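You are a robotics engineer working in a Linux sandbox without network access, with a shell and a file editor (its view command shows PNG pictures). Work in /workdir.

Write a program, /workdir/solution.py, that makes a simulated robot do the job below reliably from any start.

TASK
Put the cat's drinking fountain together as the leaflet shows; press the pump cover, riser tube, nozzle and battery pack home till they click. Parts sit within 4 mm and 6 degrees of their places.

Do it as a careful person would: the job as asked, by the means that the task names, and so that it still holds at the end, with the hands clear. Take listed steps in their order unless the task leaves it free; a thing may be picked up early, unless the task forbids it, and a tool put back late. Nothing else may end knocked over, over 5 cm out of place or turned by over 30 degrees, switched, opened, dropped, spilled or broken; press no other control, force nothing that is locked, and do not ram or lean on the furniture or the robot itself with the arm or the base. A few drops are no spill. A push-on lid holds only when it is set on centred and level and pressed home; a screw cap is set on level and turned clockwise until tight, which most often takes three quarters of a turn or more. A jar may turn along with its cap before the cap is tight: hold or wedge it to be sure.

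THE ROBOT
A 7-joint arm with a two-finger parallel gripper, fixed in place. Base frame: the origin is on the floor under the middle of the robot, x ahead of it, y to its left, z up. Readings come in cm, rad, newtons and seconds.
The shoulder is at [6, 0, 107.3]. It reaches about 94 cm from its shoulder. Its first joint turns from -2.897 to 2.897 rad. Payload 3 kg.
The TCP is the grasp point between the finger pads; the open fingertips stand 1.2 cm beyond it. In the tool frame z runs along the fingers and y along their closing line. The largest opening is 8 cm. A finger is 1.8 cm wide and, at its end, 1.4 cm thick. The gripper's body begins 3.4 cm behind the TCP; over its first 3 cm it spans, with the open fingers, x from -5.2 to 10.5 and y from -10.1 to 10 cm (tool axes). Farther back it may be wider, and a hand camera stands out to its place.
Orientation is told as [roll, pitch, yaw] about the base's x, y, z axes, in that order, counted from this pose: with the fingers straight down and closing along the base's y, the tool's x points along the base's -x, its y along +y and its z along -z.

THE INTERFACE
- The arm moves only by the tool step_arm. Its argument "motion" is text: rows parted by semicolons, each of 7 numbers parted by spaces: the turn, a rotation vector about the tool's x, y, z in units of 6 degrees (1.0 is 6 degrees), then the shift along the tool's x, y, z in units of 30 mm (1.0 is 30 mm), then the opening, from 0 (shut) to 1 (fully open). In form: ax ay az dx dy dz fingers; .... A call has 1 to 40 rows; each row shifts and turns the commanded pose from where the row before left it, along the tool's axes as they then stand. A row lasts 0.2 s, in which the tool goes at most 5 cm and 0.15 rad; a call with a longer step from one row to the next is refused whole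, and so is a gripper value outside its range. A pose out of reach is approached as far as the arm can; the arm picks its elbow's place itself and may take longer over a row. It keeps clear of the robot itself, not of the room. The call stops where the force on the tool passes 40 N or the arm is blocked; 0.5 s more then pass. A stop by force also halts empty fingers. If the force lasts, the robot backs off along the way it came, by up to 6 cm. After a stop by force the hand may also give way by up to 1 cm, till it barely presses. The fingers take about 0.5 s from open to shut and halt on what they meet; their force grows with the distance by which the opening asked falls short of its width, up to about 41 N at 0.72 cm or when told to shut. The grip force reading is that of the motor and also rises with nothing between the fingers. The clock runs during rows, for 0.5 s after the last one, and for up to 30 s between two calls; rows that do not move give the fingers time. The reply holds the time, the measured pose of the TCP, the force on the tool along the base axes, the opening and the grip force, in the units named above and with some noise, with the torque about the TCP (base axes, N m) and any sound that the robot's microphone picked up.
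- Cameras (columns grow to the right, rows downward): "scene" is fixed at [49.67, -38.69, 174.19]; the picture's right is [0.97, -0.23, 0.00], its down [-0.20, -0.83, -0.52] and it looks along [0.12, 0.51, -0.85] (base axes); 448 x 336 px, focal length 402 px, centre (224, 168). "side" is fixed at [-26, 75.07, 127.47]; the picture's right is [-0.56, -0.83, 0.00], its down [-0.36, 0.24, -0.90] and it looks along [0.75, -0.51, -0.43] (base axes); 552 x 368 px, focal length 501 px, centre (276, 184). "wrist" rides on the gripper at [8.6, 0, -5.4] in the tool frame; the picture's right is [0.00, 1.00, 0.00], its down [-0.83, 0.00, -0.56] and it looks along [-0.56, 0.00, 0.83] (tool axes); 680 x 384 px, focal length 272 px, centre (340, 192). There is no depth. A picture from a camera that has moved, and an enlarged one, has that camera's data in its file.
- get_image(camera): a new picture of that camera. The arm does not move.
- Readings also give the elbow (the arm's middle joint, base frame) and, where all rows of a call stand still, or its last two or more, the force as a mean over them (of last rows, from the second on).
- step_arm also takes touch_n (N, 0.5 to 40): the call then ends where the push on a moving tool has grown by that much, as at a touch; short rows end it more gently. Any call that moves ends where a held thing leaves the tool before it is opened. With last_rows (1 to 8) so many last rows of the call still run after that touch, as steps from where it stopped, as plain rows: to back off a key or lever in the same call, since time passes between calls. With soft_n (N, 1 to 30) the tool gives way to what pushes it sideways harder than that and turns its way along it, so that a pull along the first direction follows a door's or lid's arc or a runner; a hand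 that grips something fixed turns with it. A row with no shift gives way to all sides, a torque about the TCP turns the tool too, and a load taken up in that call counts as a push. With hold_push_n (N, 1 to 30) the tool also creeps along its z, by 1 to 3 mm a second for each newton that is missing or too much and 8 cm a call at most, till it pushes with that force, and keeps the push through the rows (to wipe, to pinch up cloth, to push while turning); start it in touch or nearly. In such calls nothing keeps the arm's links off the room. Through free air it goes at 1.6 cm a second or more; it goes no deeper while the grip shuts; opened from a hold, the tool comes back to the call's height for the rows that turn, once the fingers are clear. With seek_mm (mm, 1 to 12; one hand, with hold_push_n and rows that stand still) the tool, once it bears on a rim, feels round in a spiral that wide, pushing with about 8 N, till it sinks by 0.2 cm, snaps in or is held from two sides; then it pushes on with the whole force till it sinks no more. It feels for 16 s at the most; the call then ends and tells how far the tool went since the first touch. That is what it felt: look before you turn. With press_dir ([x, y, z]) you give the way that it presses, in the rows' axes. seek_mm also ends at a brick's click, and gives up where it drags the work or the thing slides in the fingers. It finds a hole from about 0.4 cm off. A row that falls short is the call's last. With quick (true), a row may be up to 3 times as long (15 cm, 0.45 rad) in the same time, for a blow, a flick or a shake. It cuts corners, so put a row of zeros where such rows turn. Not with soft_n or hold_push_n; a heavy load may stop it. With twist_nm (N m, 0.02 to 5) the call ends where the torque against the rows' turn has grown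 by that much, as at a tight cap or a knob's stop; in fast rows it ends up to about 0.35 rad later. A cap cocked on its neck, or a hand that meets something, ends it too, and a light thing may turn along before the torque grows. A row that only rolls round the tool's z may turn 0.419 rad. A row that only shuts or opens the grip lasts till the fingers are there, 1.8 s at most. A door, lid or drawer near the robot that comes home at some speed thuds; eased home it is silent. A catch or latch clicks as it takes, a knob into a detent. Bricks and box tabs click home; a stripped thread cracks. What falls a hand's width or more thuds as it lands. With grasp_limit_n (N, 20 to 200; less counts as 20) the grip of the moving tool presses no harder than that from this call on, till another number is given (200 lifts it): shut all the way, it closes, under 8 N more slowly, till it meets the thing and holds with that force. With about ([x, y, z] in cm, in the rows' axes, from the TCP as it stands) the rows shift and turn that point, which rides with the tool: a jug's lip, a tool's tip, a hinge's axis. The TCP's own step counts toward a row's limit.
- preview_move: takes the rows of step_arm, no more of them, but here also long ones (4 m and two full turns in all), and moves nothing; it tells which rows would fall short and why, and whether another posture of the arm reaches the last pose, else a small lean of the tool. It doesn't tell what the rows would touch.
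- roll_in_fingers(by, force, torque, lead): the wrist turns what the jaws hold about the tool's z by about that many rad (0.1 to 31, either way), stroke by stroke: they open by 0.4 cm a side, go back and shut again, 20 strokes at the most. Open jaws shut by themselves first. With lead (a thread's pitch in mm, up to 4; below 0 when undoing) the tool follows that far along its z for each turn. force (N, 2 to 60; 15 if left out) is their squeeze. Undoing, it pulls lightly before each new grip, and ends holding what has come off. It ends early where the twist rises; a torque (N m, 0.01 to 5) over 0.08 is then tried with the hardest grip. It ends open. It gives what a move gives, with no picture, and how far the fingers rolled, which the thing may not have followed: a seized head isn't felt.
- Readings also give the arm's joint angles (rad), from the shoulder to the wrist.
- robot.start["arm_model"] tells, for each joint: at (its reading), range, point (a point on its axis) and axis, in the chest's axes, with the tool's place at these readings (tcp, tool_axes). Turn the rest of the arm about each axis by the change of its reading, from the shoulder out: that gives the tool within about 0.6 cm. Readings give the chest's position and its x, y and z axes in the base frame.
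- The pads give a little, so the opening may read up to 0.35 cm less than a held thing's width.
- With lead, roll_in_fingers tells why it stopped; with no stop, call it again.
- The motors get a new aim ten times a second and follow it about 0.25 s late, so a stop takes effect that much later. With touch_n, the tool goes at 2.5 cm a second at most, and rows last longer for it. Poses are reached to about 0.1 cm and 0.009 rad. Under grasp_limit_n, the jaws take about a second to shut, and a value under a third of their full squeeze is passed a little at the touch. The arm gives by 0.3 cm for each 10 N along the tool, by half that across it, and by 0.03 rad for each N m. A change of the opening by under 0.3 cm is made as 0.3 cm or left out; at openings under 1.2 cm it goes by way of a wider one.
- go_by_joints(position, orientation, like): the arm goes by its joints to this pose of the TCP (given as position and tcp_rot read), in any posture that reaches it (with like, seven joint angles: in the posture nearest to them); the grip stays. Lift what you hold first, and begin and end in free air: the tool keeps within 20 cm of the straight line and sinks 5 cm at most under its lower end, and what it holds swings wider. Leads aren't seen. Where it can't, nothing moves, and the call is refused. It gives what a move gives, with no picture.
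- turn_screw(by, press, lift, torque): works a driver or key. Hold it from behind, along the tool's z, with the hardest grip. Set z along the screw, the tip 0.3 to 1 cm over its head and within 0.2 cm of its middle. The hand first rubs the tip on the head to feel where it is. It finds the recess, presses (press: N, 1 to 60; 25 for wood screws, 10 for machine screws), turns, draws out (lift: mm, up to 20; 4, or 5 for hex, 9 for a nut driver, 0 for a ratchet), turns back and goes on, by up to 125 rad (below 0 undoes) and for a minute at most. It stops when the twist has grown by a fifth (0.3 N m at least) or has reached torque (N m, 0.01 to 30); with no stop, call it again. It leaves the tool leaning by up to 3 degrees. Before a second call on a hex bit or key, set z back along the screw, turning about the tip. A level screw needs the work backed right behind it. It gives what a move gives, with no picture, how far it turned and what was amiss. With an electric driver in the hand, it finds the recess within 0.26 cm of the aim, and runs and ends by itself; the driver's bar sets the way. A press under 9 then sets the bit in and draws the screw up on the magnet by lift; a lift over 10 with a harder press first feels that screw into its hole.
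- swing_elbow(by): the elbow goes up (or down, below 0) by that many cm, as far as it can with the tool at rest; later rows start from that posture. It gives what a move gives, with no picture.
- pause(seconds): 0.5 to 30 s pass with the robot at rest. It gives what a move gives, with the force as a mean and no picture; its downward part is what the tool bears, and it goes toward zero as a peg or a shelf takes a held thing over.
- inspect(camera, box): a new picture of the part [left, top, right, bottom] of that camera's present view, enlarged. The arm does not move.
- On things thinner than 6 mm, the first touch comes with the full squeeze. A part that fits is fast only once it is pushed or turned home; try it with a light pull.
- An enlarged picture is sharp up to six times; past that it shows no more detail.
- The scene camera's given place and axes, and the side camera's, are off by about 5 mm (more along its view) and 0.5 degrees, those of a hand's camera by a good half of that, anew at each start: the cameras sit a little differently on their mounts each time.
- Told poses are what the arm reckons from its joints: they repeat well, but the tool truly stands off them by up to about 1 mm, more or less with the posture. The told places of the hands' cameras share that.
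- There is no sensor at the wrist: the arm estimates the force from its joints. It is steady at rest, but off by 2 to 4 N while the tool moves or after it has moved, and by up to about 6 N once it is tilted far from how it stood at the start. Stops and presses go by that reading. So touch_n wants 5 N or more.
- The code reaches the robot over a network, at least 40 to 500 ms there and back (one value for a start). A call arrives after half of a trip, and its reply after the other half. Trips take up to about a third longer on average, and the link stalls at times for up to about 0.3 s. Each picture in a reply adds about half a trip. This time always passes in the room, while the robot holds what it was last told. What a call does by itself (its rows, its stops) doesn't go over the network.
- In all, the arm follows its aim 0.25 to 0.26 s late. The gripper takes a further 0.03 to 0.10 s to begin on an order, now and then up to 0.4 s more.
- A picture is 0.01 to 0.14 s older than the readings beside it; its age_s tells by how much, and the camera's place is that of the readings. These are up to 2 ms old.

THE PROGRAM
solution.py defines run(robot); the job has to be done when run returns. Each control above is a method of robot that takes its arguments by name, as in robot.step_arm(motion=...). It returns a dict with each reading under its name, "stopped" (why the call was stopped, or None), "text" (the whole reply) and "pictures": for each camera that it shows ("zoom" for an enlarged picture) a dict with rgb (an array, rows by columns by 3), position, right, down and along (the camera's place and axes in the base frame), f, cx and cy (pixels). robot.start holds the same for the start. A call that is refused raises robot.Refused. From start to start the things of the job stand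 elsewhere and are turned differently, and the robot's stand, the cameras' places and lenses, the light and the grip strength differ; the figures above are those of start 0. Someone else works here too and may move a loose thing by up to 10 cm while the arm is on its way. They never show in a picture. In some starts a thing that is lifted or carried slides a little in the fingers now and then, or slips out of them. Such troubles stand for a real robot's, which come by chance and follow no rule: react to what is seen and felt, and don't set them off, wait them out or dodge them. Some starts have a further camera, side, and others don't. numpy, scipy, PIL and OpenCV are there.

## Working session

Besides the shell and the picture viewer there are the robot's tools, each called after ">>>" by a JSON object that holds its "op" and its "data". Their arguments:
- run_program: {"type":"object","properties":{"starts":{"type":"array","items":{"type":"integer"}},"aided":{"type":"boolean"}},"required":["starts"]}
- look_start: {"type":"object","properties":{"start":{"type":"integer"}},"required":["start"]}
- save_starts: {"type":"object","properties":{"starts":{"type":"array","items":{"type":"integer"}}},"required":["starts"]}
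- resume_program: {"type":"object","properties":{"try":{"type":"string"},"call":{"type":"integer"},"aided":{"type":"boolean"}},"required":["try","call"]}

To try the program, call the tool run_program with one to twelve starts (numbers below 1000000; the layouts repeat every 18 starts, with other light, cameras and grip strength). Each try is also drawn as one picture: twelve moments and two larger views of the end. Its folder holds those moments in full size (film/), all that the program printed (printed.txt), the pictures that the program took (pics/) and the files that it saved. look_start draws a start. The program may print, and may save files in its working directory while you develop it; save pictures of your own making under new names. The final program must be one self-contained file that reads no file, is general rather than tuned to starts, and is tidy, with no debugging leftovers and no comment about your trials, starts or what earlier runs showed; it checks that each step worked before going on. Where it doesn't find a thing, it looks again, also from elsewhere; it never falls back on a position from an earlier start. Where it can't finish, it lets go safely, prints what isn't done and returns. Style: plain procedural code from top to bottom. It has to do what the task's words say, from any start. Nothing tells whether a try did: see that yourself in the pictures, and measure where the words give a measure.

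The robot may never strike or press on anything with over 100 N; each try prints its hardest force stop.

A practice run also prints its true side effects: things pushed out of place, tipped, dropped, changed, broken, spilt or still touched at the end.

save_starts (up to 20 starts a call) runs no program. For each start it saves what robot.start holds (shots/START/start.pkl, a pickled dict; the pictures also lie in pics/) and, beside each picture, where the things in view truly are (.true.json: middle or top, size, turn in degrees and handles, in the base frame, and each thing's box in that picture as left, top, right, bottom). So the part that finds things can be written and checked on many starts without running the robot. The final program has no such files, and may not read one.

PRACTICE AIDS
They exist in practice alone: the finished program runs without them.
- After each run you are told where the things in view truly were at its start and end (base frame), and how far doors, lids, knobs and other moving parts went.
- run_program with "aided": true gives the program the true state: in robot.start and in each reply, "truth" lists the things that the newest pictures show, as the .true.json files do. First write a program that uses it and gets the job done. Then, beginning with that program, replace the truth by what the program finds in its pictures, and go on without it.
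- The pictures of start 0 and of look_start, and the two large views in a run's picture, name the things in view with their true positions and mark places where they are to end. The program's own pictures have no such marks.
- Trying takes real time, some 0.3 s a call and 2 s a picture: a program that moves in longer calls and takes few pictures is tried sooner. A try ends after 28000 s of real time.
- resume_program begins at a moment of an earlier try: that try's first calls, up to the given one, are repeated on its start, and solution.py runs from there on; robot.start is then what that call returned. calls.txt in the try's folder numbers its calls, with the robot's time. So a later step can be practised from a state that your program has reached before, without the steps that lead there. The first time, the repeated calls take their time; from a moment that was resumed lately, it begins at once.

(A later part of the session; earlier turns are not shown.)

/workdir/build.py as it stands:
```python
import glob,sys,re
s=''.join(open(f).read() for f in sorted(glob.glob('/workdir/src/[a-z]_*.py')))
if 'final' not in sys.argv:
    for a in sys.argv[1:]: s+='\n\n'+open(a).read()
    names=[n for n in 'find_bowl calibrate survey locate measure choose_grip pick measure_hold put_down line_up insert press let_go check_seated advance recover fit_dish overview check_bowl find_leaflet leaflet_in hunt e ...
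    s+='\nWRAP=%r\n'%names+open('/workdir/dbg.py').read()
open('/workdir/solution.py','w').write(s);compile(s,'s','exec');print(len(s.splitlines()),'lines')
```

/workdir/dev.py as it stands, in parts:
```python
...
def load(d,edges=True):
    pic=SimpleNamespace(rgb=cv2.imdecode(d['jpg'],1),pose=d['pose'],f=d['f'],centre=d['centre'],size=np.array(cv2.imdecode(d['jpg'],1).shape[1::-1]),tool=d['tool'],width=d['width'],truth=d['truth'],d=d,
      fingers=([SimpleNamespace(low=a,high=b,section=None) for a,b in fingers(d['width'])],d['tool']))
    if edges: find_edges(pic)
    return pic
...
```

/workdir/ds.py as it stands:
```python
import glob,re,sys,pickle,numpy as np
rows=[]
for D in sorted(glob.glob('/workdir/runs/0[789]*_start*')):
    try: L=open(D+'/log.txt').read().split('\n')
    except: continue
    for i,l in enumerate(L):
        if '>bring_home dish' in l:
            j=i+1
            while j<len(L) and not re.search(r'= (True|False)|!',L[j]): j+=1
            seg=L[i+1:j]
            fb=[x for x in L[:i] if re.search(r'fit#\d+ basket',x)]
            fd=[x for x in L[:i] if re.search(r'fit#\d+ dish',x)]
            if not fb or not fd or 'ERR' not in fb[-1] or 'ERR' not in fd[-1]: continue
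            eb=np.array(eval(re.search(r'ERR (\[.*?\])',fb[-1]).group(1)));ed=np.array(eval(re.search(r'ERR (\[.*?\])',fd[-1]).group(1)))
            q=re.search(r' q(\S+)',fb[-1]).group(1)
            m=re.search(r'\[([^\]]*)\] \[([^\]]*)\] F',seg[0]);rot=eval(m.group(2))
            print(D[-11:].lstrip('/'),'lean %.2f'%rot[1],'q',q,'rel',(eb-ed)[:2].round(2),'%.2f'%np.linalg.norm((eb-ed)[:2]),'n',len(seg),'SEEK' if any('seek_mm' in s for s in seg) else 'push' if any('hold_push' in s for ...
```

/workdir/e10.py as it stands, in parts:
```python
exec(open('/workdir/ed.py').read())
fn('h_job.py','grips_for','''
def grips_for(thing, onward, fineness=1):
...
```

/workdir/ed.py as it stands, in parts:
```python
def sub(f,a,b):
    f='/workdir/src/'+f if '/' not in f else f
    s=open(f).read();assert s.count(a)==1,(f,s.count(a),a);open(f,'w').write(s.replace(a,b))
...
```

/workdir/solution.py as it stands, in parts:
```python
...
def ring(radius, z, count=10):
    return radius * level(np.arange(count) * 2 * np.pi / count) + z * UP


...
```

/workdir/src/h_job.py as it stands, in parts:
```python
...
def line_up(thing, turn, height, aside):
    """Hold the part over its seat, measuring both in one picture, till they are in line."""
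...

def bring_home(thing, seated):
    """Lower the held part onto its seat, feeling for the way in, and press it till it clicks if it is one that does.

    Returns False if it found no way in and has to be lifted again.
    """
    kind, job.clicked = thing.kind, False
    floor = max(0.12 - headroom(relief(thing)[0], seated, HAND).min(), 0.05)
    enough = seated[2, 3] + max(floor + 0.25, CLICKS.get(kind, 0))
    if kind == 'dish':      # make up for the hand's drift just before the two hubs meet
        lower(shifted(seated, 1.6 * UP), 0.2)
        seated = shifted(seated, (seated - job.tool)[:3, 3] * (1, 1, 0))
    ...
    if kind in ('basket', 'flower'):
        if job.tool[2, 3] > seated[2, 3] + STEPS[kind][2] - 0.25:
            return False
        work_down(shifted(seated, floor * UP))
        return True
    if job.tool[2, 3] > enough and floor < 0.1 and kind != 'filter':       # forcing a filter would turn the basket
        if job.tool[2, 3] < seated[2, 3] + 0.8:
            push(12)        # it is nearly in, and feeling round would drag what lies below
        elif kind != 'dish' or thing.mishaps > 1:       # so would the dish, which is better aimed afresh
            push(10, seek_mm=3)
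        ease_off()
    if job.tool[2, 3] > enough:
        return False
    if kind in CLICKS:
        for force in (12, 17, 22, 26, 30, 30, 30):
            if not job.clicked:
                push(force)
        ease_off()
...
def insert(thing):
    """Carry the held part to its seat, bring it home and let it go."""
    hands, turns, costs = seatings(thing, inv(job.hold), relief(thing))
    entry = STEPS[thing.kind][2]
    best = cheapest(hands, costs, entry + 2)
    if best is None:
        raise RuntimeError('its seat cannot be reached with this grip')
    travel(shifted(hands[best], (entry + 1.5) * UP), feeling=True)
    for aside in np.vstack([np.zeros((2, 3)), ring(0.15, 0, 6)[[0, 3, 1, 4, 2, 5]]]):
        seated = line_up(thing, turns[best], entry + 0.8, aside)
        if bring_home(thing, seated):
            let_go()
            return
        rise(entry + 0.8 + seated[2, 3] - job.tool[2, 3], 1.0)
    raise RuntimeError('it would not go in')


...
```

```bash
cd /workdir && python3 ds.py | grep ^090; grep -n "bring_home dish" runs/090_start79/log.txt | head -3; awk '/>bring_home dish/{c++} c>=1 && c<=4' runs/090_start79/log.txt | cut -c1-170 | head -60
```

```text
090_start75 lean -0.46 q 0.34 rel [0.03 0.06] 0.07 n 4   False
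090_start75 lean -0.46 q 0.34 rel [ 0.06 -0.02] 0.06 n 4   False
090_start75 lean -0.47 q 0.34 rel [-0.01  0.1 ] 0.10 n 3   True
090_start76 lean -0.45 q 0.41 rel [-0.06  0.08] 0.10 n 4   False
090_start76 lean -0.45 q 0.41 rel [-0.08  0.03] 0.09 n 4   False
090_start76 lean -0.45 q 0.41 rel [-0.07  0.1 ] 0.12 n 3   True
090_start78 lean -0.45 q 0.50 rel [0.05 0.12] 0.13 n 3   True
090_start79 lean -0.01 q 0.53 rel [-0.04  0.01] 0.04 n 4   False
090_start79 lean 0.00 q 0.53 rel [-0.05  0.11] 0.12 n 4   False
090_start79 lean 0.00 q 0.53 rel [-0.02  0.07] 0.07 n 4   False
090_start79 lean -0.01 q 0.53 rel [-0.09  0.1 ] 0.13 n 4   False
090_start79 lean 0.00 q 0.53 rel [-0.06  0.06] 0.08 n 4   False
090_start79 lean -0.01 q 0.53 rel [-0.04  0.1 ] 0.11 n 4   False
090_start79 lean 0.00 q 0.53 rel [-0.01  0.09] 0.09 n 4   False
090_start79 lean -0.01 q 0.53 rel [-0.08  0.06] 0.10 n 4   False
090_start79 lean -0.01 q 0.52 rel [-0.14  0.03] 0.14 n 5 SEEK  True
090_start80 lean -0.15 q 0.54 rel [0.01 0.05] 0.05 n 4   False
090_start80 lean -0.20 q 0.54 rel [-0.02  0.12] 0.12 n 4   False
090_start80 lean -0.24 q 0.54 rel [0.05 0.03] 0.06 n 4   False
090_start80 lean -0.26 q 0.54 rel [0.06 0.02] 0.06 n 3   True
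090_start81 lean -0.15 q 0.55 rel [-0.04  0.01] 0.04 n 4   True
616: 438  534.5   >bring_home dish
627: 445  545.6   >bring_home dish
641: 454  557.8   >bring_home dish
 438  534.5   >bring_home dish
 439  539.2    step 20 {'touch_n': 6} [56.67, 36.76, 85.43] [-0.004, -0.007, 0.714] F [-0.6, 1.1, -0.5] w 2.89 37.6    Q 1.3 0.7 -0.7 1.9 0.6 0.8 -0.4
 440  540.1    step 2 {'touch_n': 6} [56.69, 36.6, 85.13] [-0.003, -0.007, 0.712] F [-0.3, 0.8, -1.5] w 2.89 38.1    Q 1.3 0.7 -0.7 1.9 0.6 0.8 -0.4
 441  541.6    step 7 {'touch_n': 6} [56.69, 36.64, 84.86] [-0.003, -0.007, 0.712] F [-1.3, 0.6, 0.5] w 2.89 38.0  stopped in row 4: the force on the tool changed by as m
 442  542.9    step 6 {'touch_n': 6} [56.68, 36.63, 84.86] [-0.003, -0.007, 0.712] F [-1.8, 0.5, 0.6] w 2.89 37.3  stopped in row 3: the force on the tool changed by as m
 442  542.9   = False
 443  544.6   step 5  [56.67, 36.69, 89.23] [-0.005, 0.0, 0.712] F [-1.5, 0.0, -3.2] w 2.89 37.7    Q 1.3 0.6 -0.7 1.9 0.5 0.8 -0.4
 443  544.6   >line_up dish
 443  544.6    >measure_hold
 444  544.6     fit#91 dish q0.78 d [ 0.01 -0.   -0.  ] [ 0.   0.1 -0. ] ERR [-0.07, -0.09, -0.04] tilt 0.3/0
 445  545.6    step 1  [56.66, 36.7, 89.22] [-0.005, 0.0, 0.712] F [-1.5, 0.0, -3.0] w 2.89 37.8    Q 1.3 0.6 -0.7 1.9 0.5 0.8 -0.4
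 445  545.6   >bring_home dish
 446  550.3    step 20 {'touch_n': 6} [56.7, 36.72, 85.47] [-0.005, 0.0, 0.712] F [-0.4, 0.0, -0.3] w 2.89 37.7    Q 1.2 0.6 -0.7 1.9 0.5 0.8 -0.4
 447  551.3    step 2 {'touch_n': 6} [56.6, 36.66, 85.14] [-0.004, 0.0, 0.712] F [0.0, 0.5, -0.8] w 2.89 37.5    Q 1.2 0.6 -0.6 1.9 0.5 0.8 -0.4
 448  552.8    step 7 {'touch_n': 6} [56.61, 36.66, 84.87] [-0.005, 0.0, 0.712] F [-0.8, -0.9, 0.1] w 2.89 37.3  stopped in row 4: the force on the tool changed by as muc
 449  554.0    step 6 {'touch_n': 6} [56.61, 36.66, 84.87] [-0.005, 0.0, 0.712] F [-1.1, -0.8, 0.4] w 2.89 37.7  stopped in row 3: the force on the tool changed by as muc
 449  554.0   = False
 450  555.6   step 5  [56.61, 36.68, 89.23] [-0.004, 0.0, 0.712] F [-0.7, 0.4, -3.5] w 2.89 37.8    Q 1.3 0.6 -0.7 1.9 0.5 0.8 -0.4
 450  555.6   >line_up dish
 450  555.6    >measure_hold
 451  555.6     fit#92 dish q0.77 d [-0.  0. -0.] [ 0.  -0.2  0. ] ERR [-0.03, -0.04, -0.02] tilt 0.2/0
 452  556.7    step 1  [56.82, 36.74, 89.26] [0.003, 0.0, 0.712] F [-1.4, 0.1, -2.3] w 2.89 37.3    Q 1.3 0.6 -0.7 1.9 0.5 0.8 -0.4
 452  556.7    >measure_hold
 453  556.7     fit#93 dish q0.79 d [-0. -0.  0.] [-0. -0. -0.] ERR [-0.1, -0.05, -0.01] tilt 0.3/0
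 454  557.8    step 1  [56.82, 36.72, 89.27] [0.003, 0.0, 0.712] F [-1.4, 0.3, -2.1] w 2.89 37.5    Q 1.3 0.6 -0.7 1.9 0.5 0.8 -0.4
 454  557.8   >bring_home dish
 455  562.5    step 20 {'touch_n': 6} [56.86, 36.75, 85.22] [0.005, 0.0, 0.712] F [-0.1, 0.1, -1.0] w 2.89 38.4    Q 1.2 0.7 -0.6 1.9 0.5 0.8 -0.4
 456  563.5    step 2 {'touch_n': 6} [56.77, 36.69, 84.96] [0.003, 0.002, 0.712] F [0.1, 0.8, -0.1] w 2.89 37.7    Q 1.2 0.7 -0.6 1.9 0.5 0.8 -0.4
 457  564.8    step 7 {'touch_n': 6} [56.8, 36.69, 84.85] [0.002, 0.0, 0.712] F [-1.1, 0.2, 0.8] w 2.89 38.1  stopped in row 4: the force on the tool changed by as much a
 458  566.2    step 6 {'touch_n': 6} [56.8, 36.69, 84.85] [0.0, 0.0, 0.721] F [-1.2, 0.4, 0.9] w 2.89 37.6  stopped in row 4: the force on the tool changed by as much as 
 458  566.2   = False
 459  567.8   step 5  [56.7, 36.68, 89.23] [0.001, 0.0, 0.721] F [0.0, 0.7, -2.9] w 2.89 37.4    Q 1.3 0.6 -0.7 1.9 0.5 0.8 -0.4
 459  567.8   >line_up dish
 459  567.8    >measure_hold
 460  567.8     fit#94 dish q0.79 d [ 0. -0. -0.] [-0.   0.1 -0. ] ERR [-0.05, -0.02, -0.03] tilt 0.2/0
 461  568.9    step 1  [56.52, 36.73, 89.27] [0.002, 0.0, 0.712] F [0.2, 0.5, -2.5] w 2.89 37.6    Q 1.3 0.6 -0.7 1.9 0.5 0.8 -0.4
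 461  568.9    >measure_hold
 462  568.9     fit#95 dish q0.78 d [-0.  0. -0.] [ 0. -0.  0.] ERR [-0.03, -0.08, 0.03] tilt 0.2/0
 463  569.9    step 1  [56.52, 36.73, 89.27] [0.002, 0.0, 0.712] F [0.3, 0.4, -2.4] w 2.89 37.5    Q 1.3 0.6 -0.7 1.9 0.5 0.8 -0.4
 463  569.9   >bring_home dish
 464  574.6    step 20 {'touch_n': 6} [56.46, 36.71, 85.27] [0.002, -0.009, 0.712] F [-1.1, 0.4, -0.3] w 2.89 37.8    Q 1.2 0.6 -0.6 1.9 0.5 0.8 -0.4
 465  575.6    step 2 {'touch_n': 6} [56.53, 36.66, 85.0] [0.002, -0.007, 0.712] F [-0.7, 1.4, -1.4] w 2.89 38.0    Q 1.2 0.7 -0.7 1.9 0.6 0.8 -0.4
 466  576.9    step 7 {'touch_n': 6} [56.54, 36.66, 84.85] [0.002, -0.009, 0.712] F [-1.4, 1.1, 1.0] w 2.89 37.7  stopped in row 4: the force on the tool changed by as mu
 467  578.1    step 6 {'touch_n': 6} [56.55, 36.64, 84.84] [0.0, -0.007, 0.712] F [-0.7, 1.1, 0.4] w 2.89 37.7  stopped in row 3: the force on the tool changed by as much
 467  578.1   = False
 468  579.7   step 5  [56.55, 36.73, 89.31] [0.0, 0.0, 0.711] F [-0.4, 0.9, -3.5] w 2.89 37.4    Q 1.3 0.6 -0.7 1.9 0.5 0.8 -0.4
 468  579.7   >line_up dish
 468  579.7    >measure_hold
 469  579.7     fit#96 dish q0.78 d [ 0.01  0.   -0.  ] [0.  0.2 0. ] ERR [-0.1, -0.05, 0.07] tilt 0.3/0
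 470  580.8    step 1  [56.75, 36.88, 89.26] [0.0, 0.0, 0.711] F [-0.3, 0.1, -3.1] w 2.89 37.9    Q 1.3 0.6 -0.7 1.9 0.5 0.8 -0.4
 470  580.8    >measure_hold
 471  580.8     fit#97 dish q0.80 d [-0. -0. -0.] [-0.  0. -0.] ERR [-0.06, -0.04, 0.06] tilt 0.2/0
 472  581.9    step 1  [56.78, 36.86, 89.27] [0.0, 0.0, 0.711] F [-0.4, 0.3, -2.9] w 2.89 37.8    Q 1.3 0.6 -0.7 1.9 0.5 0.8 -0.4
```

```bash
cd /workdir && python3 - <<'E'
exec(open('ed.py').read())
sub('h_job.py','''def bring_home(thing, seated):
    """Lower the held part onto its seat, feeling for the way in, and press it till it clicks if it is one that does.
''','''def bring_home(thing, seated, feel_round=True):
    """Lower the held part onto its seat, feeling for the way in, and press it till it clicks if it is one that does.
''')
sub('h_job.py','''        elif kind != 'dish' or thing.mishaps > 1:       # so would the dish, which is better aimed afresh
''','''        elif feel_round:
''')
sub('h_job.py','''    """Carry the held part to its seat, bring it home and let it go."""
''','''    """Carry the held part to its seat, bring it home and let it go.

    Feeling round with the dish may jolt the basket under it, so the dish is first aimed afresh a number of times.
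    """
''')
sub('h_job.py','''    for aside in np.vstack([np.zeros((2, 3)), ring(0.15, 0, 6)[[0, 3, 1, 4, 2, 5]]]):
        seated = line_up(thing, turns[best], entry + 0.8, aside)
        if bring_home(thing, seated):
''','''    for attempt, aside in enumerate(np.pad(ring(0.15, 0, 6)[[0, 3, 1, 4, 2, 5]], ((2, 2), (0, 0)))):
        seated = line_up(thing, turns[best], entry + 0.8, aside)
        if bring_home(thing, seated, thing.kind != 'dish' or attempt > 7):
''')
E
python3 build.py final && python3 lint.py && diff solution_084.py solution.py; cp -r src src_091; cp solution.py solution_091.py; python3 -c "
import numpy as np
print(np.pad(np.arange(18.).reshape(6,3)+1,((2,2),(0,0))))"
```

```text
1752 lines
unused ['run']
long []
656a657
> ROOM_BESIDE = 59.0      # the table reaches this far to either side of the leaflet's middle; a wall may stand beyond
727c728
<     """A cost for hand poses that come near something; infinite where they would touch it."""
---
>     """A cost for hand poses that come near something or near the table's ends; infinite where they would touch."""
735a737,739
>     if job.leaflet is not None:
>         sideways = abs(apply(inv(job.leaflet) @ poses[live], HAND)[..., 0]).max(1)
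>         cost[live] += 0.5 * np.maximum(sideways - ROOM_BESIDE, 0)
1533c1537
< def bring_home(thing, seated):
---
> def bring_home(thing, seated, feel_round=True):
1540a1545,1548
>     if kind == 'dish':      # make up for the hand's drift just before the two hubs meet
>         lower(shifted(seated, 1.6 * UP), 0.2)
>         seated = shifted(seated, (seated - job.tool)[:3, 3] * (1, 1, 0))
>         lower(shifted(seated, 1.3 * UP), 0.2)
1548,1550c1556
<         if job.tool[2, 3] > seated[2, 3] + 0.8:
<             push(10, seek_mm=3)
<         else:
---
>         if job.tool[2, 3] < seated[2, 3] + 0.8:
1551a1558,1559
>         elif feel_round:
>             push(10, seek_mm=3)
1565c1573,1576
<     """Carry the held part to its seat, bring it home and let it go."""
---
>     """Carry the held part to its seat, bring it home and let it go.
> 
>     Feeling round with the dish may jolt the basket under it, so the dish is first aimed afresh a number of times.
>     """
1572c1583
<     for aside in np.vstack([np.zeros((2, 3)), ring(0.15, 0, 6)[[0, 3, 1, 4, 2, 5]]]):
---
>     for attempt, aside in enumerate(np.pad(ring(0.15, 0, 6)[[0, 3, 1, 4, 2, 5]], ((2, 2), (0, 0)))):
1574c1585
<         if bring_home(thing, seated):
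---
>         if bring_home(thing, seated, thing.kind != 'dish' or attempt > 7):
[[ 0.  0.  0.]
 [ 0.  0.  0.]
 [ 1.  2.  3.]
 [ 4.  5.  6.]
 [ 7.  8.  9.]
 [10. 11. 12.]
 [13. 14. 15.]
 [16. 17. 18.]
 [ 0.  0.  0.]
 [ 0.  0.  0.]]
```

>>> {"op": "run_program", "data": {"starts": [83,84,85,86,87,88]}}

```text
start 83: the program ran to its end; ended at 1076 s after 669 calls; force stops 0; side effects: none; picture: runs/091_start83/film.png
truly, at the start (base frame, cm): cat fountain bowl middle [18.8, 56.8, 78.2], turned -93.0 degrees; fountain pump middle [-19.0, 42.5, 75.3], turned -164.0 degrees; impeller middle [-22.0, 48.6, 75.3], turned -129.0 degrees; foam sleeve middle [3.1, 59.9, 75.7], turned -168.0 degrees; filter basket middle [-16.6, 63.9, 75.7], turned 43.0 degrees; carbon filter middle [27.9, 77.0, 74.8], turned -112.0 degrees; carbon filter middle [58.1, 48.8, 74.8], turned 13.0 degrees; carbon filter middle [52.8, 38.8, 74.8], turned -157.0 degrees; steel drinking dish middle [45.6, 67.8, 75.1], turned 60.0 degrees; flower spout middle [68.8, 52.7, 74.8], turned -105.0 degrees; pump cover middle [0.8, 40.1, 75.6], turned -127.0 degrees; riser tube middle [-7.3, 42.5, 74.9], turned -152.0 degrees; nozzle middle [45.8, 48.6, 74.8], turned -90.0 degrees; battery pack middle [43.5, 42.1, 75.0], turned 75.0 degrees
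truly, at the end (base frame, cm): cat fountain bowl middle [18.8, 57.0, 78.2], turned -92.0 degrees; fountain pump middle [18.9, 58.8, 76.3], turned 166.0 degrees; foam sleeve middle [18.9, 58.7, 76.7], turned -107.0 degrees; filter basket middle [19.0, 58.9, 81.1], turned -1.0 degrees; steel drinking dish middle [19.0, 58.8, 82.8], turned 81.0 degrees; flower spout middle [18.9, 58.8, 84.7], turned -63.0 degrees; pump cover middle [18.9, 58.8, 78.4], turned -159.0 degrees; riser tube middle [18.9, 58.8, 82.7], turned -33.0 degrees; nozzle middle [18.9, 58.8, 86.5], turned -78.0 degrees; battery pack middle [18.4, 48.4, 78.1], turned 88.0 degrees; small drying block middle [-5.5, 47.8, 74.8], turned 0.0 degrees; fountain leaflet middle [17.6, 92.1, 87.3], turned 2.0 degrees
The pump: it is no longer where it was.
The riser: it slipped out of the fingers.
The fountain is put together.

start 84: the program ran to its end; ended at 919 s after 671 calls; force stops 0; side effects: none; picture: runs/091_start84/film.png
truly, at the start (base frame, cm): cat fountain bowl middle [19.1, 66.3, 78.2], turned 106.0 degrees; fountain pump middle [29.7, 46.2, 75.3], turned 36.0 degrees; impeller middle [-21.9, 62.2, 75.3], turned -161.0 degrees; foam sleeve middle [15.8, 43.3, 75.7], turned 81.0 degrees; filter basket middle [-3.4, 70.8, 75.7], turned -5.0 degrees; carbon filter middle [47.1, 50.4, 74.8], turned 61.0 degrees; carbon filter middle [35.1, 57.1, 74.8], turned -126.0 degrees; carbon filter middle [73.1, 47.5, 74.8], turned -140.0 degrees; steel drinking dish middle [62.2, 65.0, 75.1], turned 85.0 degrees; flower spout middle [61.1, 46.7, 74.8], turned -117.0 degrees; pump cover middle [-18.7, 52.6, 75.6], turned 17.0 degrees; riser tube middle [0.9, 53.5, 74.9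], turned -118.0 degrees; nozzle middle [13.0, 49.8, 74.8], turned -55.0 degrees; battery pack middle [37.8, 66.3, 75.0], turned 102.0 degrees; small drying block middle [-0.5, 47.8, 74.8], turned 0.0 degrees
truly, at the end (base frame, cm): cat fountain bowl middle [19.1, 66.3, 78.2], turned 106.0 degrees; fountain pump middle [19.7, 64.6, 76.3], turned 50.0 degrees; impeller middle [19.7, 64.6, 77.1], turned 164.0 degrees; foam sleeve middle [19.6, 64.6, 76.7], turned 81.0 degrees; filter basket middle [19.7, 64.6, 81.1], turned -14.0 degrees; carbon filter middle [15.5, 63.4, 80.6], turned -147.0 degrees; carbon filter middle [20.8, 68.9, 80.5], turned -65.0 degrees; carbon filter middle [23.0, 61.5, 80.5], turned -34.0 degrees; steel drinking dish middle [19.8, 64.5, 82.8], turned 120.0 degrees; flower spout middle [19.7, 64.6, 84.7], turned -87.0 degrees; pump cover middle [19.7, 64.6, 78.4], turned -27.0 degrees; riser tube middle [19.7, 64.6, 82.7], turned 45.0 degrees; nozzle middle [19.7, 64.6, 86.5], turned -54.0 degrees; battery pack middle [16.8, 74.7, 78.1], turned -75.0 degrees; fountain leaflet middle [17.4, 91.7, 87.3], turned 3.0 degrees; small drying block middle [-0.5, 47.8, 74.8], turned 0.0 degrees
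The fountain is put together.

start 85: the program ran to its end; ended at 683 s after 549 calls; force stops 0; side effects: none; picture: runs/091_start85/film.png
truly, at the start (base frame, cm): cat fountain bowl middle [43.4, 17.7, 78.2], turned 41.0 degrees; fountain pump middle [54.0, 29.9, 75.3], turned 109.0 degrees; impeller middle [37.0, 33.7, 75.3], turned 157.0 degrees; foam sleeve middle [22.9, 39.6, 75.7], turned 170.0 degrees; filter basket middle [34.1, 51.7, 75.7], turned 14.0 degrees; carbon filter middle [78.5, -10.8, 74.8], turned -19.0 degrees; carbon filter middle [60.5, -7.2, 74.8], turned -117.0 degrees; carbon filter middle [69.1, -9.5, 74.8], turned 27.0 degrees; steel drinking dish middle [88.7, 4.9, 75.1], turned -77.0 degrees; flower spout middle [65.5, 27.4, 74.8], turned 5.0 degrees; pump cover middle [62.3, 39.5, 75.6], turned 130.0 degrees; riser tube middle [51.4, 43.4, 74.9], turned -86.0 degrees; nozzle middle [74.2, 14.0, 74.8], turned 135.0 degrees; battery pack middle [52.6, 5.0, 75.0], turned 33.0 degrees; small drying block middle [29.9, 30.6, 74.8], turned -45.0 degrees
truly, at the end (base frame, cm): cat fountain bowl middle [43.4, 17.7, 78.2], turned 41.0 degrees; fountain pump middle [42.0, 16.5, 76.3], turned 134.0 degrees; impeller middle [42.0, 16.5, 77.1], turned 116.0 degrees; foam sleeve middle [42.1, 16.5, 76.7], turned 135.0 degrees; filter basket middle [42.0, 16.5, 81.1], turned -78.0 degrees; carbon filter middle [40.5, 12.2, 80.5], turned 61.0 degrees; carbon filter middle [39.0, 19.8, 80.7], turned 30.0 degrees; carbon filter middle [46.4, 17.4, 80.5], turned 47.0 degrees; steel drinking dish middle [41.9, 16.5, 82.8], turned 24.0 degrees; flower spout middle [42.0, 16.6, 84.7], turned 3.0 degrees;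 pump cover middle [42.0, 16.5, 78.4], turned 126.0 degrees; riser tube middle [42.0, 16.5, 82.7], turned 11.0 degrees; nozzle middle [42.0, 16.5, 86.5], turned 147.0 degrees; battery pack middle [49.9, 23.3, 78.1], turned -139.0 degrees; small drying block middle [29.9, 30.6, 74.8], turned -45.0 degrees; fountain leaflet middle [78.1, 45.4, 87.3], turned -50.0 degrees
The fountain is put together.

start 86: the program ran to its end; ended at 1006 s after 795 calls; force stops 0; side effects: none; picture: runs/091_start86/film.png
truly, at the start (base frame, cm): cat fountain bowl middle [17.7, 59.9, 78.2], turned 86.0 degrees; fountain pump middle [7.1, 45.4, 75.3], turned 179.0 degrees; impeller middle [17.5, 42.5, 75.3], turned -91.0 degrees; foam sleeve middle [0.4, 57.9, 75.7], turned -119.0 degrees; filter basket middle [-18.3, 76.0, 75.7], turned 27.0 degrees; carbon filter middle [40.4, 47.3, 74.8], turned 76.0 degrees; carbon filter middle [31.3, 39.6, 74.8], turned -160.0 degrees; carbon filter middle [66.4, 61.2, 74.8], turned -70.0 degrees; steel drinking dish middle [46.7, 64.1, 75.1], turned 85.0 degrees; flower spout middle [63.8, 41.3, 74.8], turned 33.0 degrees; pump cover middle [0.3, 67.1, 75.6], turned 102.0 degrees; riser tube middle [10.3, 36.6, 74.9], turned 169.0 degrees; nozzle middle [25.1, 43.1, 74.8], turned 5.0 degrees; battery pack middle [50.6, 48.4, 75.0], turned 5.0 degrees; small drying block middle [-5.5, 42.8, 74.8], turned 0.0 degrees; fountain leaflet middle [21.9, 86.4, 87.3], turned -3.0 degrees
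truly, at the end (base frame, cm): cat fountain bowl middle [17.8, 59.9, 78.2], turned 86.0 degrees; fountain pump middle [17.7, 58.1, 76.3], turned 173.0 degrees; impeller middle [17.7, 58.1, 77.1], turned -81.0 degrees; foam sleeve middle [17.6, 58.1, 76.7], turned -172.0 degrees; filter basket middle [17.8, 58.2, 81.1], turned -34.0 degrees; carbon filter middle [13.4, 58.5, 80.6], turned -168.0 degrees; carbon filter middle [20.3, 61.8, 80.5], turned -149.0 degrees; carbon filter middle [19.7, 54.2, 80.5], turned -4.0 degrees; steel drinking dish middle [17.8, 58.1, 82.8], turned 107.0 degrees; flower spout middle [17.7, 58.1, 84.7], turned 93.0 degrees; pump cover middle [17.7, 58.1, 78.4], turned 96.0 degrees; riser tube middle [17.7, 58.1, 82.7], turned 55.0 degrees; nozzle middle [17.7, 58.1, 86.5], turned 15.0 degrees; battery pack middle [18.4, 68.5, 78.1], turned 85.0 degrees; fountain leaflet middle [21.9, 86.4, 87.3], turned -3.0 degrees; small drying block middle [-5.5, 42.8, 74.8], turned 0.0 degrees
The riser: it slipped out of the fingers.
A view was left out: there is no way to look there.
A view was left out: there is no way to look there.
A view was left out: there is no way to look there.
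The battery: it is no longer where it was.
The fountain is put together.

start 87: the program ran to its end; ended at 864 s after 620 calls; force stops 0; side effects: none; picture: runs/091_start87/film.png
truly, at the start (base frame, cm): cat fountain bowl middle [42.2, 51.1, 78.2], turned -38.0 degrees; fountain pump middle [13.5, 47.5, 75.3], turned 5.0 degrees; impeller middle [46.9, 68.7, 75.3], turned -152.0 degrees; foam sleeve middle [7.9, 62.2, 75.7], turned -19.0 degrees; filter basket middle [25.5, 81.0, 75.7], turned -24.0 degrees; carbon filter middle [55.0, 22.1, 74.8], turned -50.0 degrees; carbon filter middle [42.5, 27.6, 74.8], turned -164.0 degrees; carbon filter middle [72.7, 17.2, 74.8], turned -75.0 degrees; steel drinking dish middle [81.4, 32.2, 75.1], turned 12.0 degrees; flower spout middle [53.4, 62.7, 74.8], turned -33.0 degrees; pump cover middle [31.1, 62.7, 75.6], turned 72.0 degrees; riser tube middle [26.0, 48.9, 74.9], turned -54.0 degrees; nozzle middle [30.4, 36.2, 74.8], turned 86.0 degrees; battery pack middle [59.1, 37.5, 75.0], turned -132.0 degrees; small drying block middle [15.7, 58.9, 74.8], turned -45.0 degrees
truly, at the end (base frame, cm): cat fountain bowl middle [42.2, 51.1, 78.2], turned -38.0 degrees; fountain pump middle [40.9, 52.2, 76.3], turned -21.0 degrees; impeller middle [40.8, 52.1, 77.1], turned 33.0 degrees; foam sleeve middle [40.9, 52.2, 76.7], turned -56.0 degrees; filter basket middle [40.9, 52.2, 81.1], turned -38.0 degrees; carbon filter middle [36.5, 52.8, 80.6], turned 93.0 degrees; carbon filter middle [42.6, 48.0, 80.6], turned -82.0 degrees; carbon filter middle [43.6, 55.7, 80.5], turned -38.0 degrees; steel drinking dish middle [40.9, 52.1, 82.8], turned 34.0 degrees; flower spout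 middle [40.9, 52.2, 84.7], turned -175.0 degrees; pump cover middle [40.9, 52.2, 78.4], turned 0.0 degrees; riser tube middle [40.9, 52.2, 82.7], turned 141.0 degrees; nozzle middle [40.9, 52.2, 86.5], turned 78.0 degrees; battery pack middle [49.0, 45.8, 78.1], turned 142.0 degrees; fountain leaflet middle [63.3, 73.4, 87.3], turned -45.0 degrees; small drying block middle [15.7, 58.9, 74.8], turned -45.0 degrees
The fountain is put together.

start 88: the program ran to its end; ended at 886 s after 594 calls; force stops 2, the hardest at 40 N; side effects: none; picture: runs/091_start88/film.png
truly, at the start (base frame, cm): cat fountain bowl middle [20.5, 48.2, 78.2], turned 2.0 degrees; fountain pump middle [1.7, 40.3, 75.3], turned 88.0 degrees; impeller middle [2.3, 50.2, 75.3], turned -93.0 degrees; foam sleeve middle [2.3, 57.6, 75.7], turned 85.0 degrees; filter basket middle [-14.5, 53.0, 75.7], turned -35.0 degrees; carbon filter middle [13.2, 64.3, 74.8], turned -50.0 degrees; carbon filter middle [54.2, 39.3, 74.8], turned 121.0 degrees; carbon filter middle [20.5, 34.0, 74.8], turned -72.0 degrees; steel drinking dish middle [55.5, 63.5, 75.1], turned 56.0 degrees; flower spout middle [45.2, 45.8, 74.8], turned 113.0 degrees; pump cover middle [-17.6, 32.8, 75.6], turned 157.0 degrees; riser tube middle [10.0, 32.5, 74.9], turned 92.0 degrees; nozzle middle [28.4, 65.9, 74.8], turned -154.0 degrees; battery pack middle [36.7, 32.9, 75.0], turned 172.0 degrees; small drying block middle [-5.5, 37.8, 74.8], turned 0.0 degrees; fountain leaflet middle [16.3, 80.1, 87.3], turned -3.0 degrees
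truly, at the end (base frame, cm): cat fountain bowl middle [20.5, 48.2, 78.2], turned 2.0 degrees; fountain pump middle [18.6, 48.2, 76.3], turned -5.0 degrees; impeller middle [18.6, 48.2, 77.1], turned -148.0 degrees; foam sleeve middle [18.7, 48.1, 76.7], turned 62.0 degrees; filter basket middle [18.7, 48.2, 81.1], turned -119.0 degrees; carbon filter middle [22.5, 46.1, 80.6], turned -139.0 degrees; carbon filter middle [18.6, 52.8, 80.6], turned 168.0 degrees; carbon filter middle [14.7, 45.9, 80.5], turned -176.0 degrees; steel drinking dish middle [18.7, 48.3, 82.8], turned 106.0 degrees; flower spout middle [18.7, 48.2, 84.7], turned 146.0 degrees; pump cover middle [18.6, 48.2, 78.4], turned 114.0 degrees; riser tube middle [18.6, 48.2, 82.7], turned -26.0 degrees; nozzle middle [18.7, 48.2, 86.5], turned -168.0 degrees; battery pack middle [29.1, 48.5, 78.1], turned -179.0 degrees; fountain leaflet middle [16.3, 80.1, 87.3], turned -3.0 degrees; small drying block middle [-5.5, 37.8, 74.8], turned 0.0 degrees
The pump: it is no longer where it was.
The fountain is put together.
```

```bash
cd /workdir && ls runs/091_start83 && ls runs/091_start83/pics | grep png | tail -70 | tr '\n' ' '; cat mont.py; head -5 runs/091_start83/calls.txt | cut -c1-300
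```

```text
calls.txt
film
film.png
pics
printed.txt
solution.py
339_zoom.png 347_zoom.png 352_zoom.png 362_zoom.png 365_zoom.png 368_zoom.png 373_zoom.png 404_zoom.png 406_zoom.png 420_zoom.png 423_wrist.png 426_zoom.png 429_zoom.png 432_zoom.png 435_wrist.png 436_zoom.png 440_zoom.png 443_zoom.png 454_zoom.png 462_zoom.png 467_wrist.png 468_zoom.png 472_zoom.png 476_zoom.png 488_zoom.png 495_zoom.png 498_wrist.png 499_zoom.png 502_zoom.png 506_zoom.png 518_zoom.png 520_zoom.png 522_zoom.png 529_zoom.png 534_wrist.png 535_zoom.png 538_zoom.png 541_zoom.png 553_zoom.png 560_zoom.png 563_wrist.png 564_zoom.png 567_zoom.png 570_zoom.png 583_zoom.png 592_zoom.png 595_wrist.png 596_zoom.png 599_zoom.png 611_zoom.png 618_zoom.png 621_wrist.png 622_zoom.png 625_zoom.png 637_zoom.png 639_zoom.png 653_zoom.png 657_zoom.png 660_zoom.png 663_zoom.png 667_zoom.png 675_zoom.png 679_zoom.png 688_zoom.png 691_zoom.png 694_zoom.png 698_zoom.png 709_zoom.png 711_zoom.png 725_zoom.png import sys,glob
from PIL import Image,ImageDraw
D=sys.argv[1];fs=[glob.glob('%s/pics/%03d_*.png'%(D,int(a)))[0] for a in sys.argv[2:]]
W,H=400,226;M=Image.new('RGB',(4*W,H*((len(fs)+3)//4)))
for i,f in enumerate(fs):
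    im=Image.open(f).convert('RGB').resize((W,H),Image.LANCZOS);ImageDraw.Draw(im).text((4,2),f.split('/')[-1],fill='red');M.paste(im,(i%4*W,i//4*H))
M.save('/workdir/mont.png')
1 0.2 s preview_move
2 3.4 s step_arm
3 3.8 s get_image
4 4.7 s preview_move
5 6.4 s step_arm
```

View /workdir/runs/091_start83/film.png

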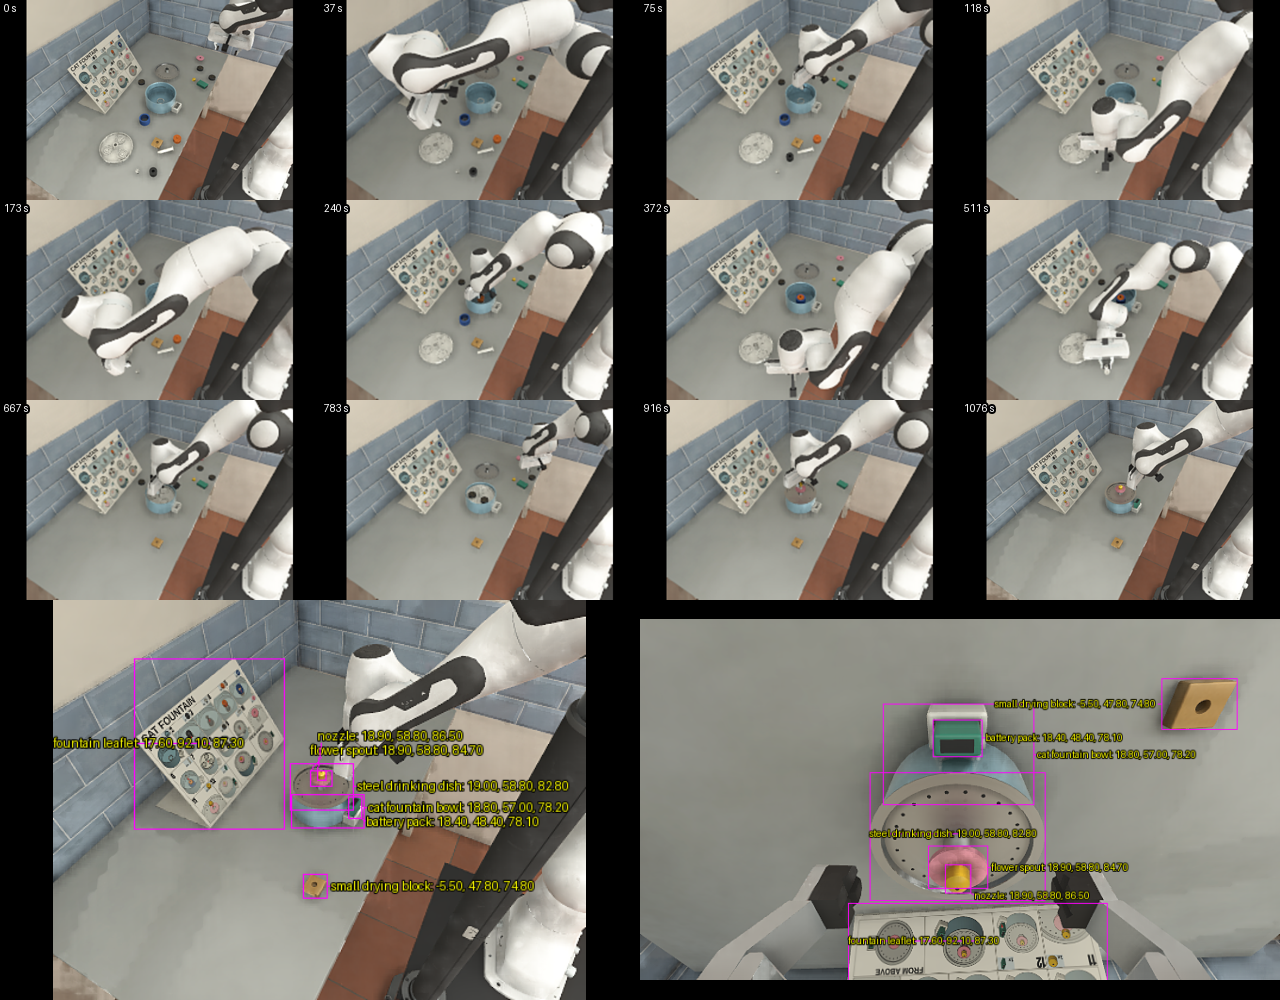

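```bash
cd /workdir && python3 mont.py runs/091_start83 468 472 476 488 495 499 502 506 518 520 522 529 535 538 541 553 560 564 567 570 583 592 596 599 611 618 622 625
```

```text
(no output)
```

View /workdir/mont.png

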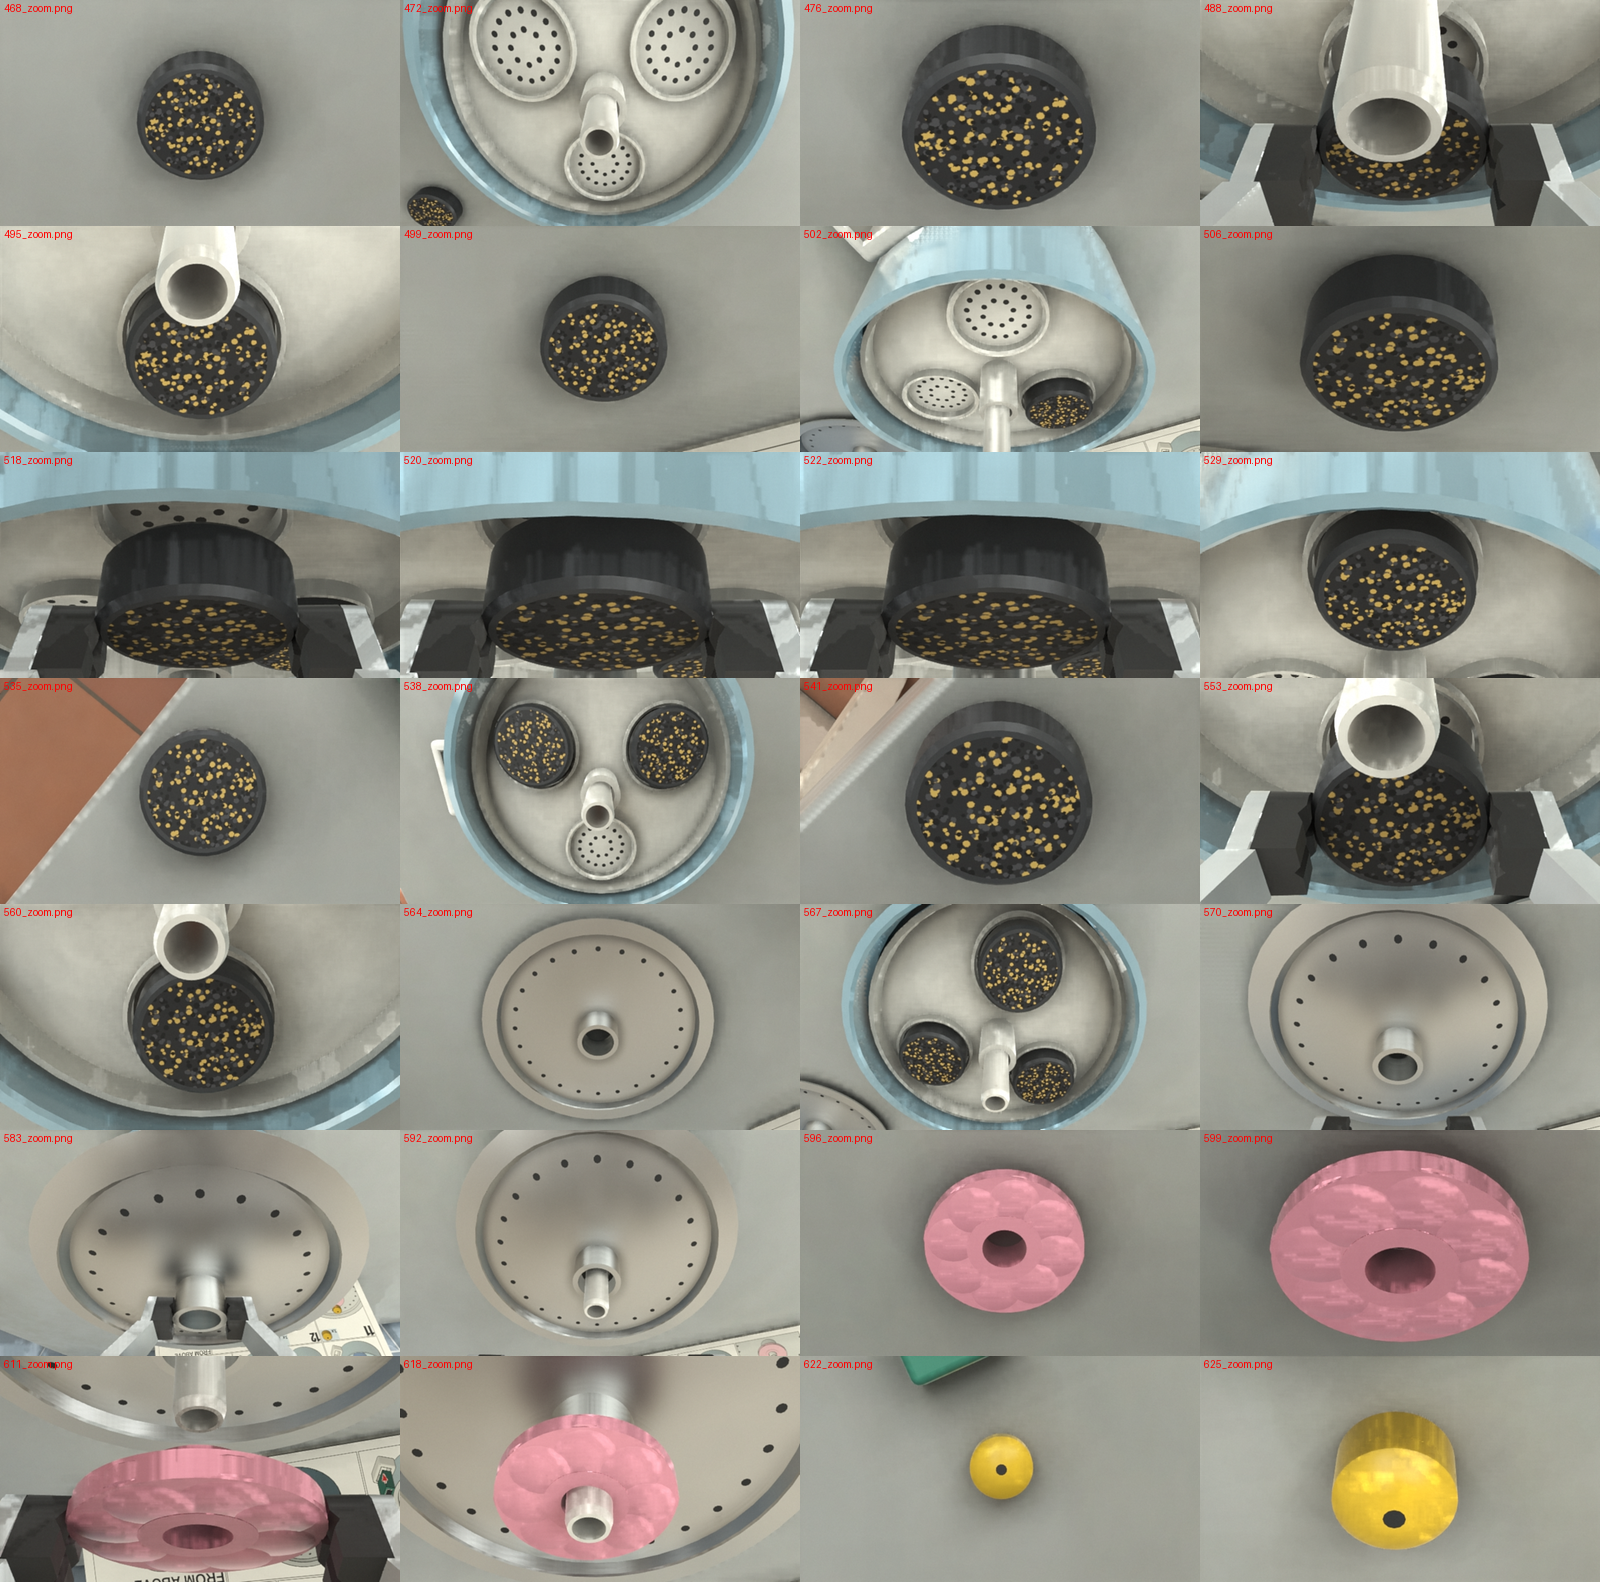

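```bash
cd /workdir && cat runs/091_start83/pics/567_zoom.json; echo; python3 - <<'E'
import json,numpy as np
from PIL import Image
D='runs/091_start83/pics/'
def back(n,px,z):
    j=json.load(open(D+'%d_zoom.json'%n));W,H=Image.open(D+'%d_zoom.png'%n).size
    out=[]
    for u,v in px:
        u,v=u*W/400,v*H/226
        d=np.array(j['along'])+np.array(j['right'])*(u-j['cx'])/j['f']+np.array(j['down'])*(v-j['cy'])/j['f']
        p=np.array(j['position']);out.append(p+d*(z-p[2])/d[2])
    out=np.array(out);c=out.mean(0)
    print(n,c.round(1),np.degrees(np.arctan2(*(out-c)[:,1::-1].T)).round(0)%120)
back(472,[(123,46),(283,45),(204,167)],80.0)
back(538,[(135,68),(269,68),(200,171)],80.9)
back(567,[(219,62),(133,157),(244,181)],81.3)
E
sed -n 518,575p runs/091_start83/calls.txt | tr '\n' ';'
```

```text
{"position": [15.73, 49.79, 95.07], "right": [-0.951, 0.3092, -0.0011], "down": [0.2257, 0.6965, 0.6811], "along": [0.2114, 0.6475, -0.7322], "f": 449.8, "cx": 340.8, "cy": 317.7, "age_s": 0.025}
472 [18.9 58.5 80. ] [117. 117. 117.]
538 [18.1 58.6 80.9] [118. 117. 116.]
567 [18.6 58.2 81.3] [119. 118. 116.]
518 823.7 s inspect;519 825.1 s step_arm;520 826.9 s step_arm;521 829.0 s step_arm;522 831.1 s step_arm;523 832.6 s step_arm;524 834.1 s step_arm;525 835.1 s step_arm;526 835.7 s preview_move;527 837.2 s step_arm;528 839.7 s step_arm;529 841.0 s step_arm;530 841.4 s inspect;531 842.8 s step_arm;532 847.7 s step_arm;533 848.9 s step_arm;534 851.1 s step_arm;535 852.2 s step_arm;536 853.6 s step_arm;537 854.8 s step_arm;538 856.1 s step_arm;539 856.4 s inspect;540 857.3 s preview_move;541 860.7 s step_arm;542 861.0 s get_image;543 861.7 s inspect;544 862.7 s preview_move;545 864.6 s step_arm;546 865.0 s inspect;547 866.4 s step_arm;548 868.2 s step_arm;549 870.2 s step_arm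;550 872.2 s step_arm;551 873.7 s step_arm;552 875.1 s step_arm;553 875.7 s preview_move;554 877.2 s step_arm;555 880.6 s step_arm;556 881.8 s step_arm;557 882.1 s inspect;558 883.5 s step_arm;559 887.8 s step_arm;560 889.0 s step_arm;561 890.5 s step_arm;562 891.7 s step_arm;563 893.0 s step_arm;564 893.3 s inspect;565 894.2 s preview_move;566 896.8 s step_arm;567 897.1 s get_image;568 897.8 s inspect;569 898.6 s preview_move;570 900.4 s step_arm;571 900.8 s inspect;572 902.1 s step_arm;573 903.9 s step_arm;574 906.0 s step_arm;575 908.0 s step_arm;
```

```bash
cd /workdir && cat > solution.py <<'E'
def show(tag,r):
    print(tag,r.get('position'),r.get('tcp_rot'),'F',r.get('force'),'T',r.get('ft_torque'),'w',r.get('width'),r.get('finger_force'),r.get('heard'),r.get('stopped'))
def truth(robot):
    seen={}
    for cam in ('wrist','scene'):
        for t in robot.get_image(camera=cam).get('truth') or []: seen[t['name']+str(round(t['centre'][0])) ]=t
    print('   ',[(t['name'][-8:],t['centre'],t['yaw'],t['tilt']) for t in seen.values() if t['centre'][2]>76.1 and 'leaf' not in t['name']])
def run(robot):
    show('start',robot.start);truth(robot)
    w=(robot.start['width']+1.3)/8
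    show('open',robot.step_arm(motion='0 0 0 0 0 0 %.4f'%w));truth(robot)
E
```

```text
(no output)
```

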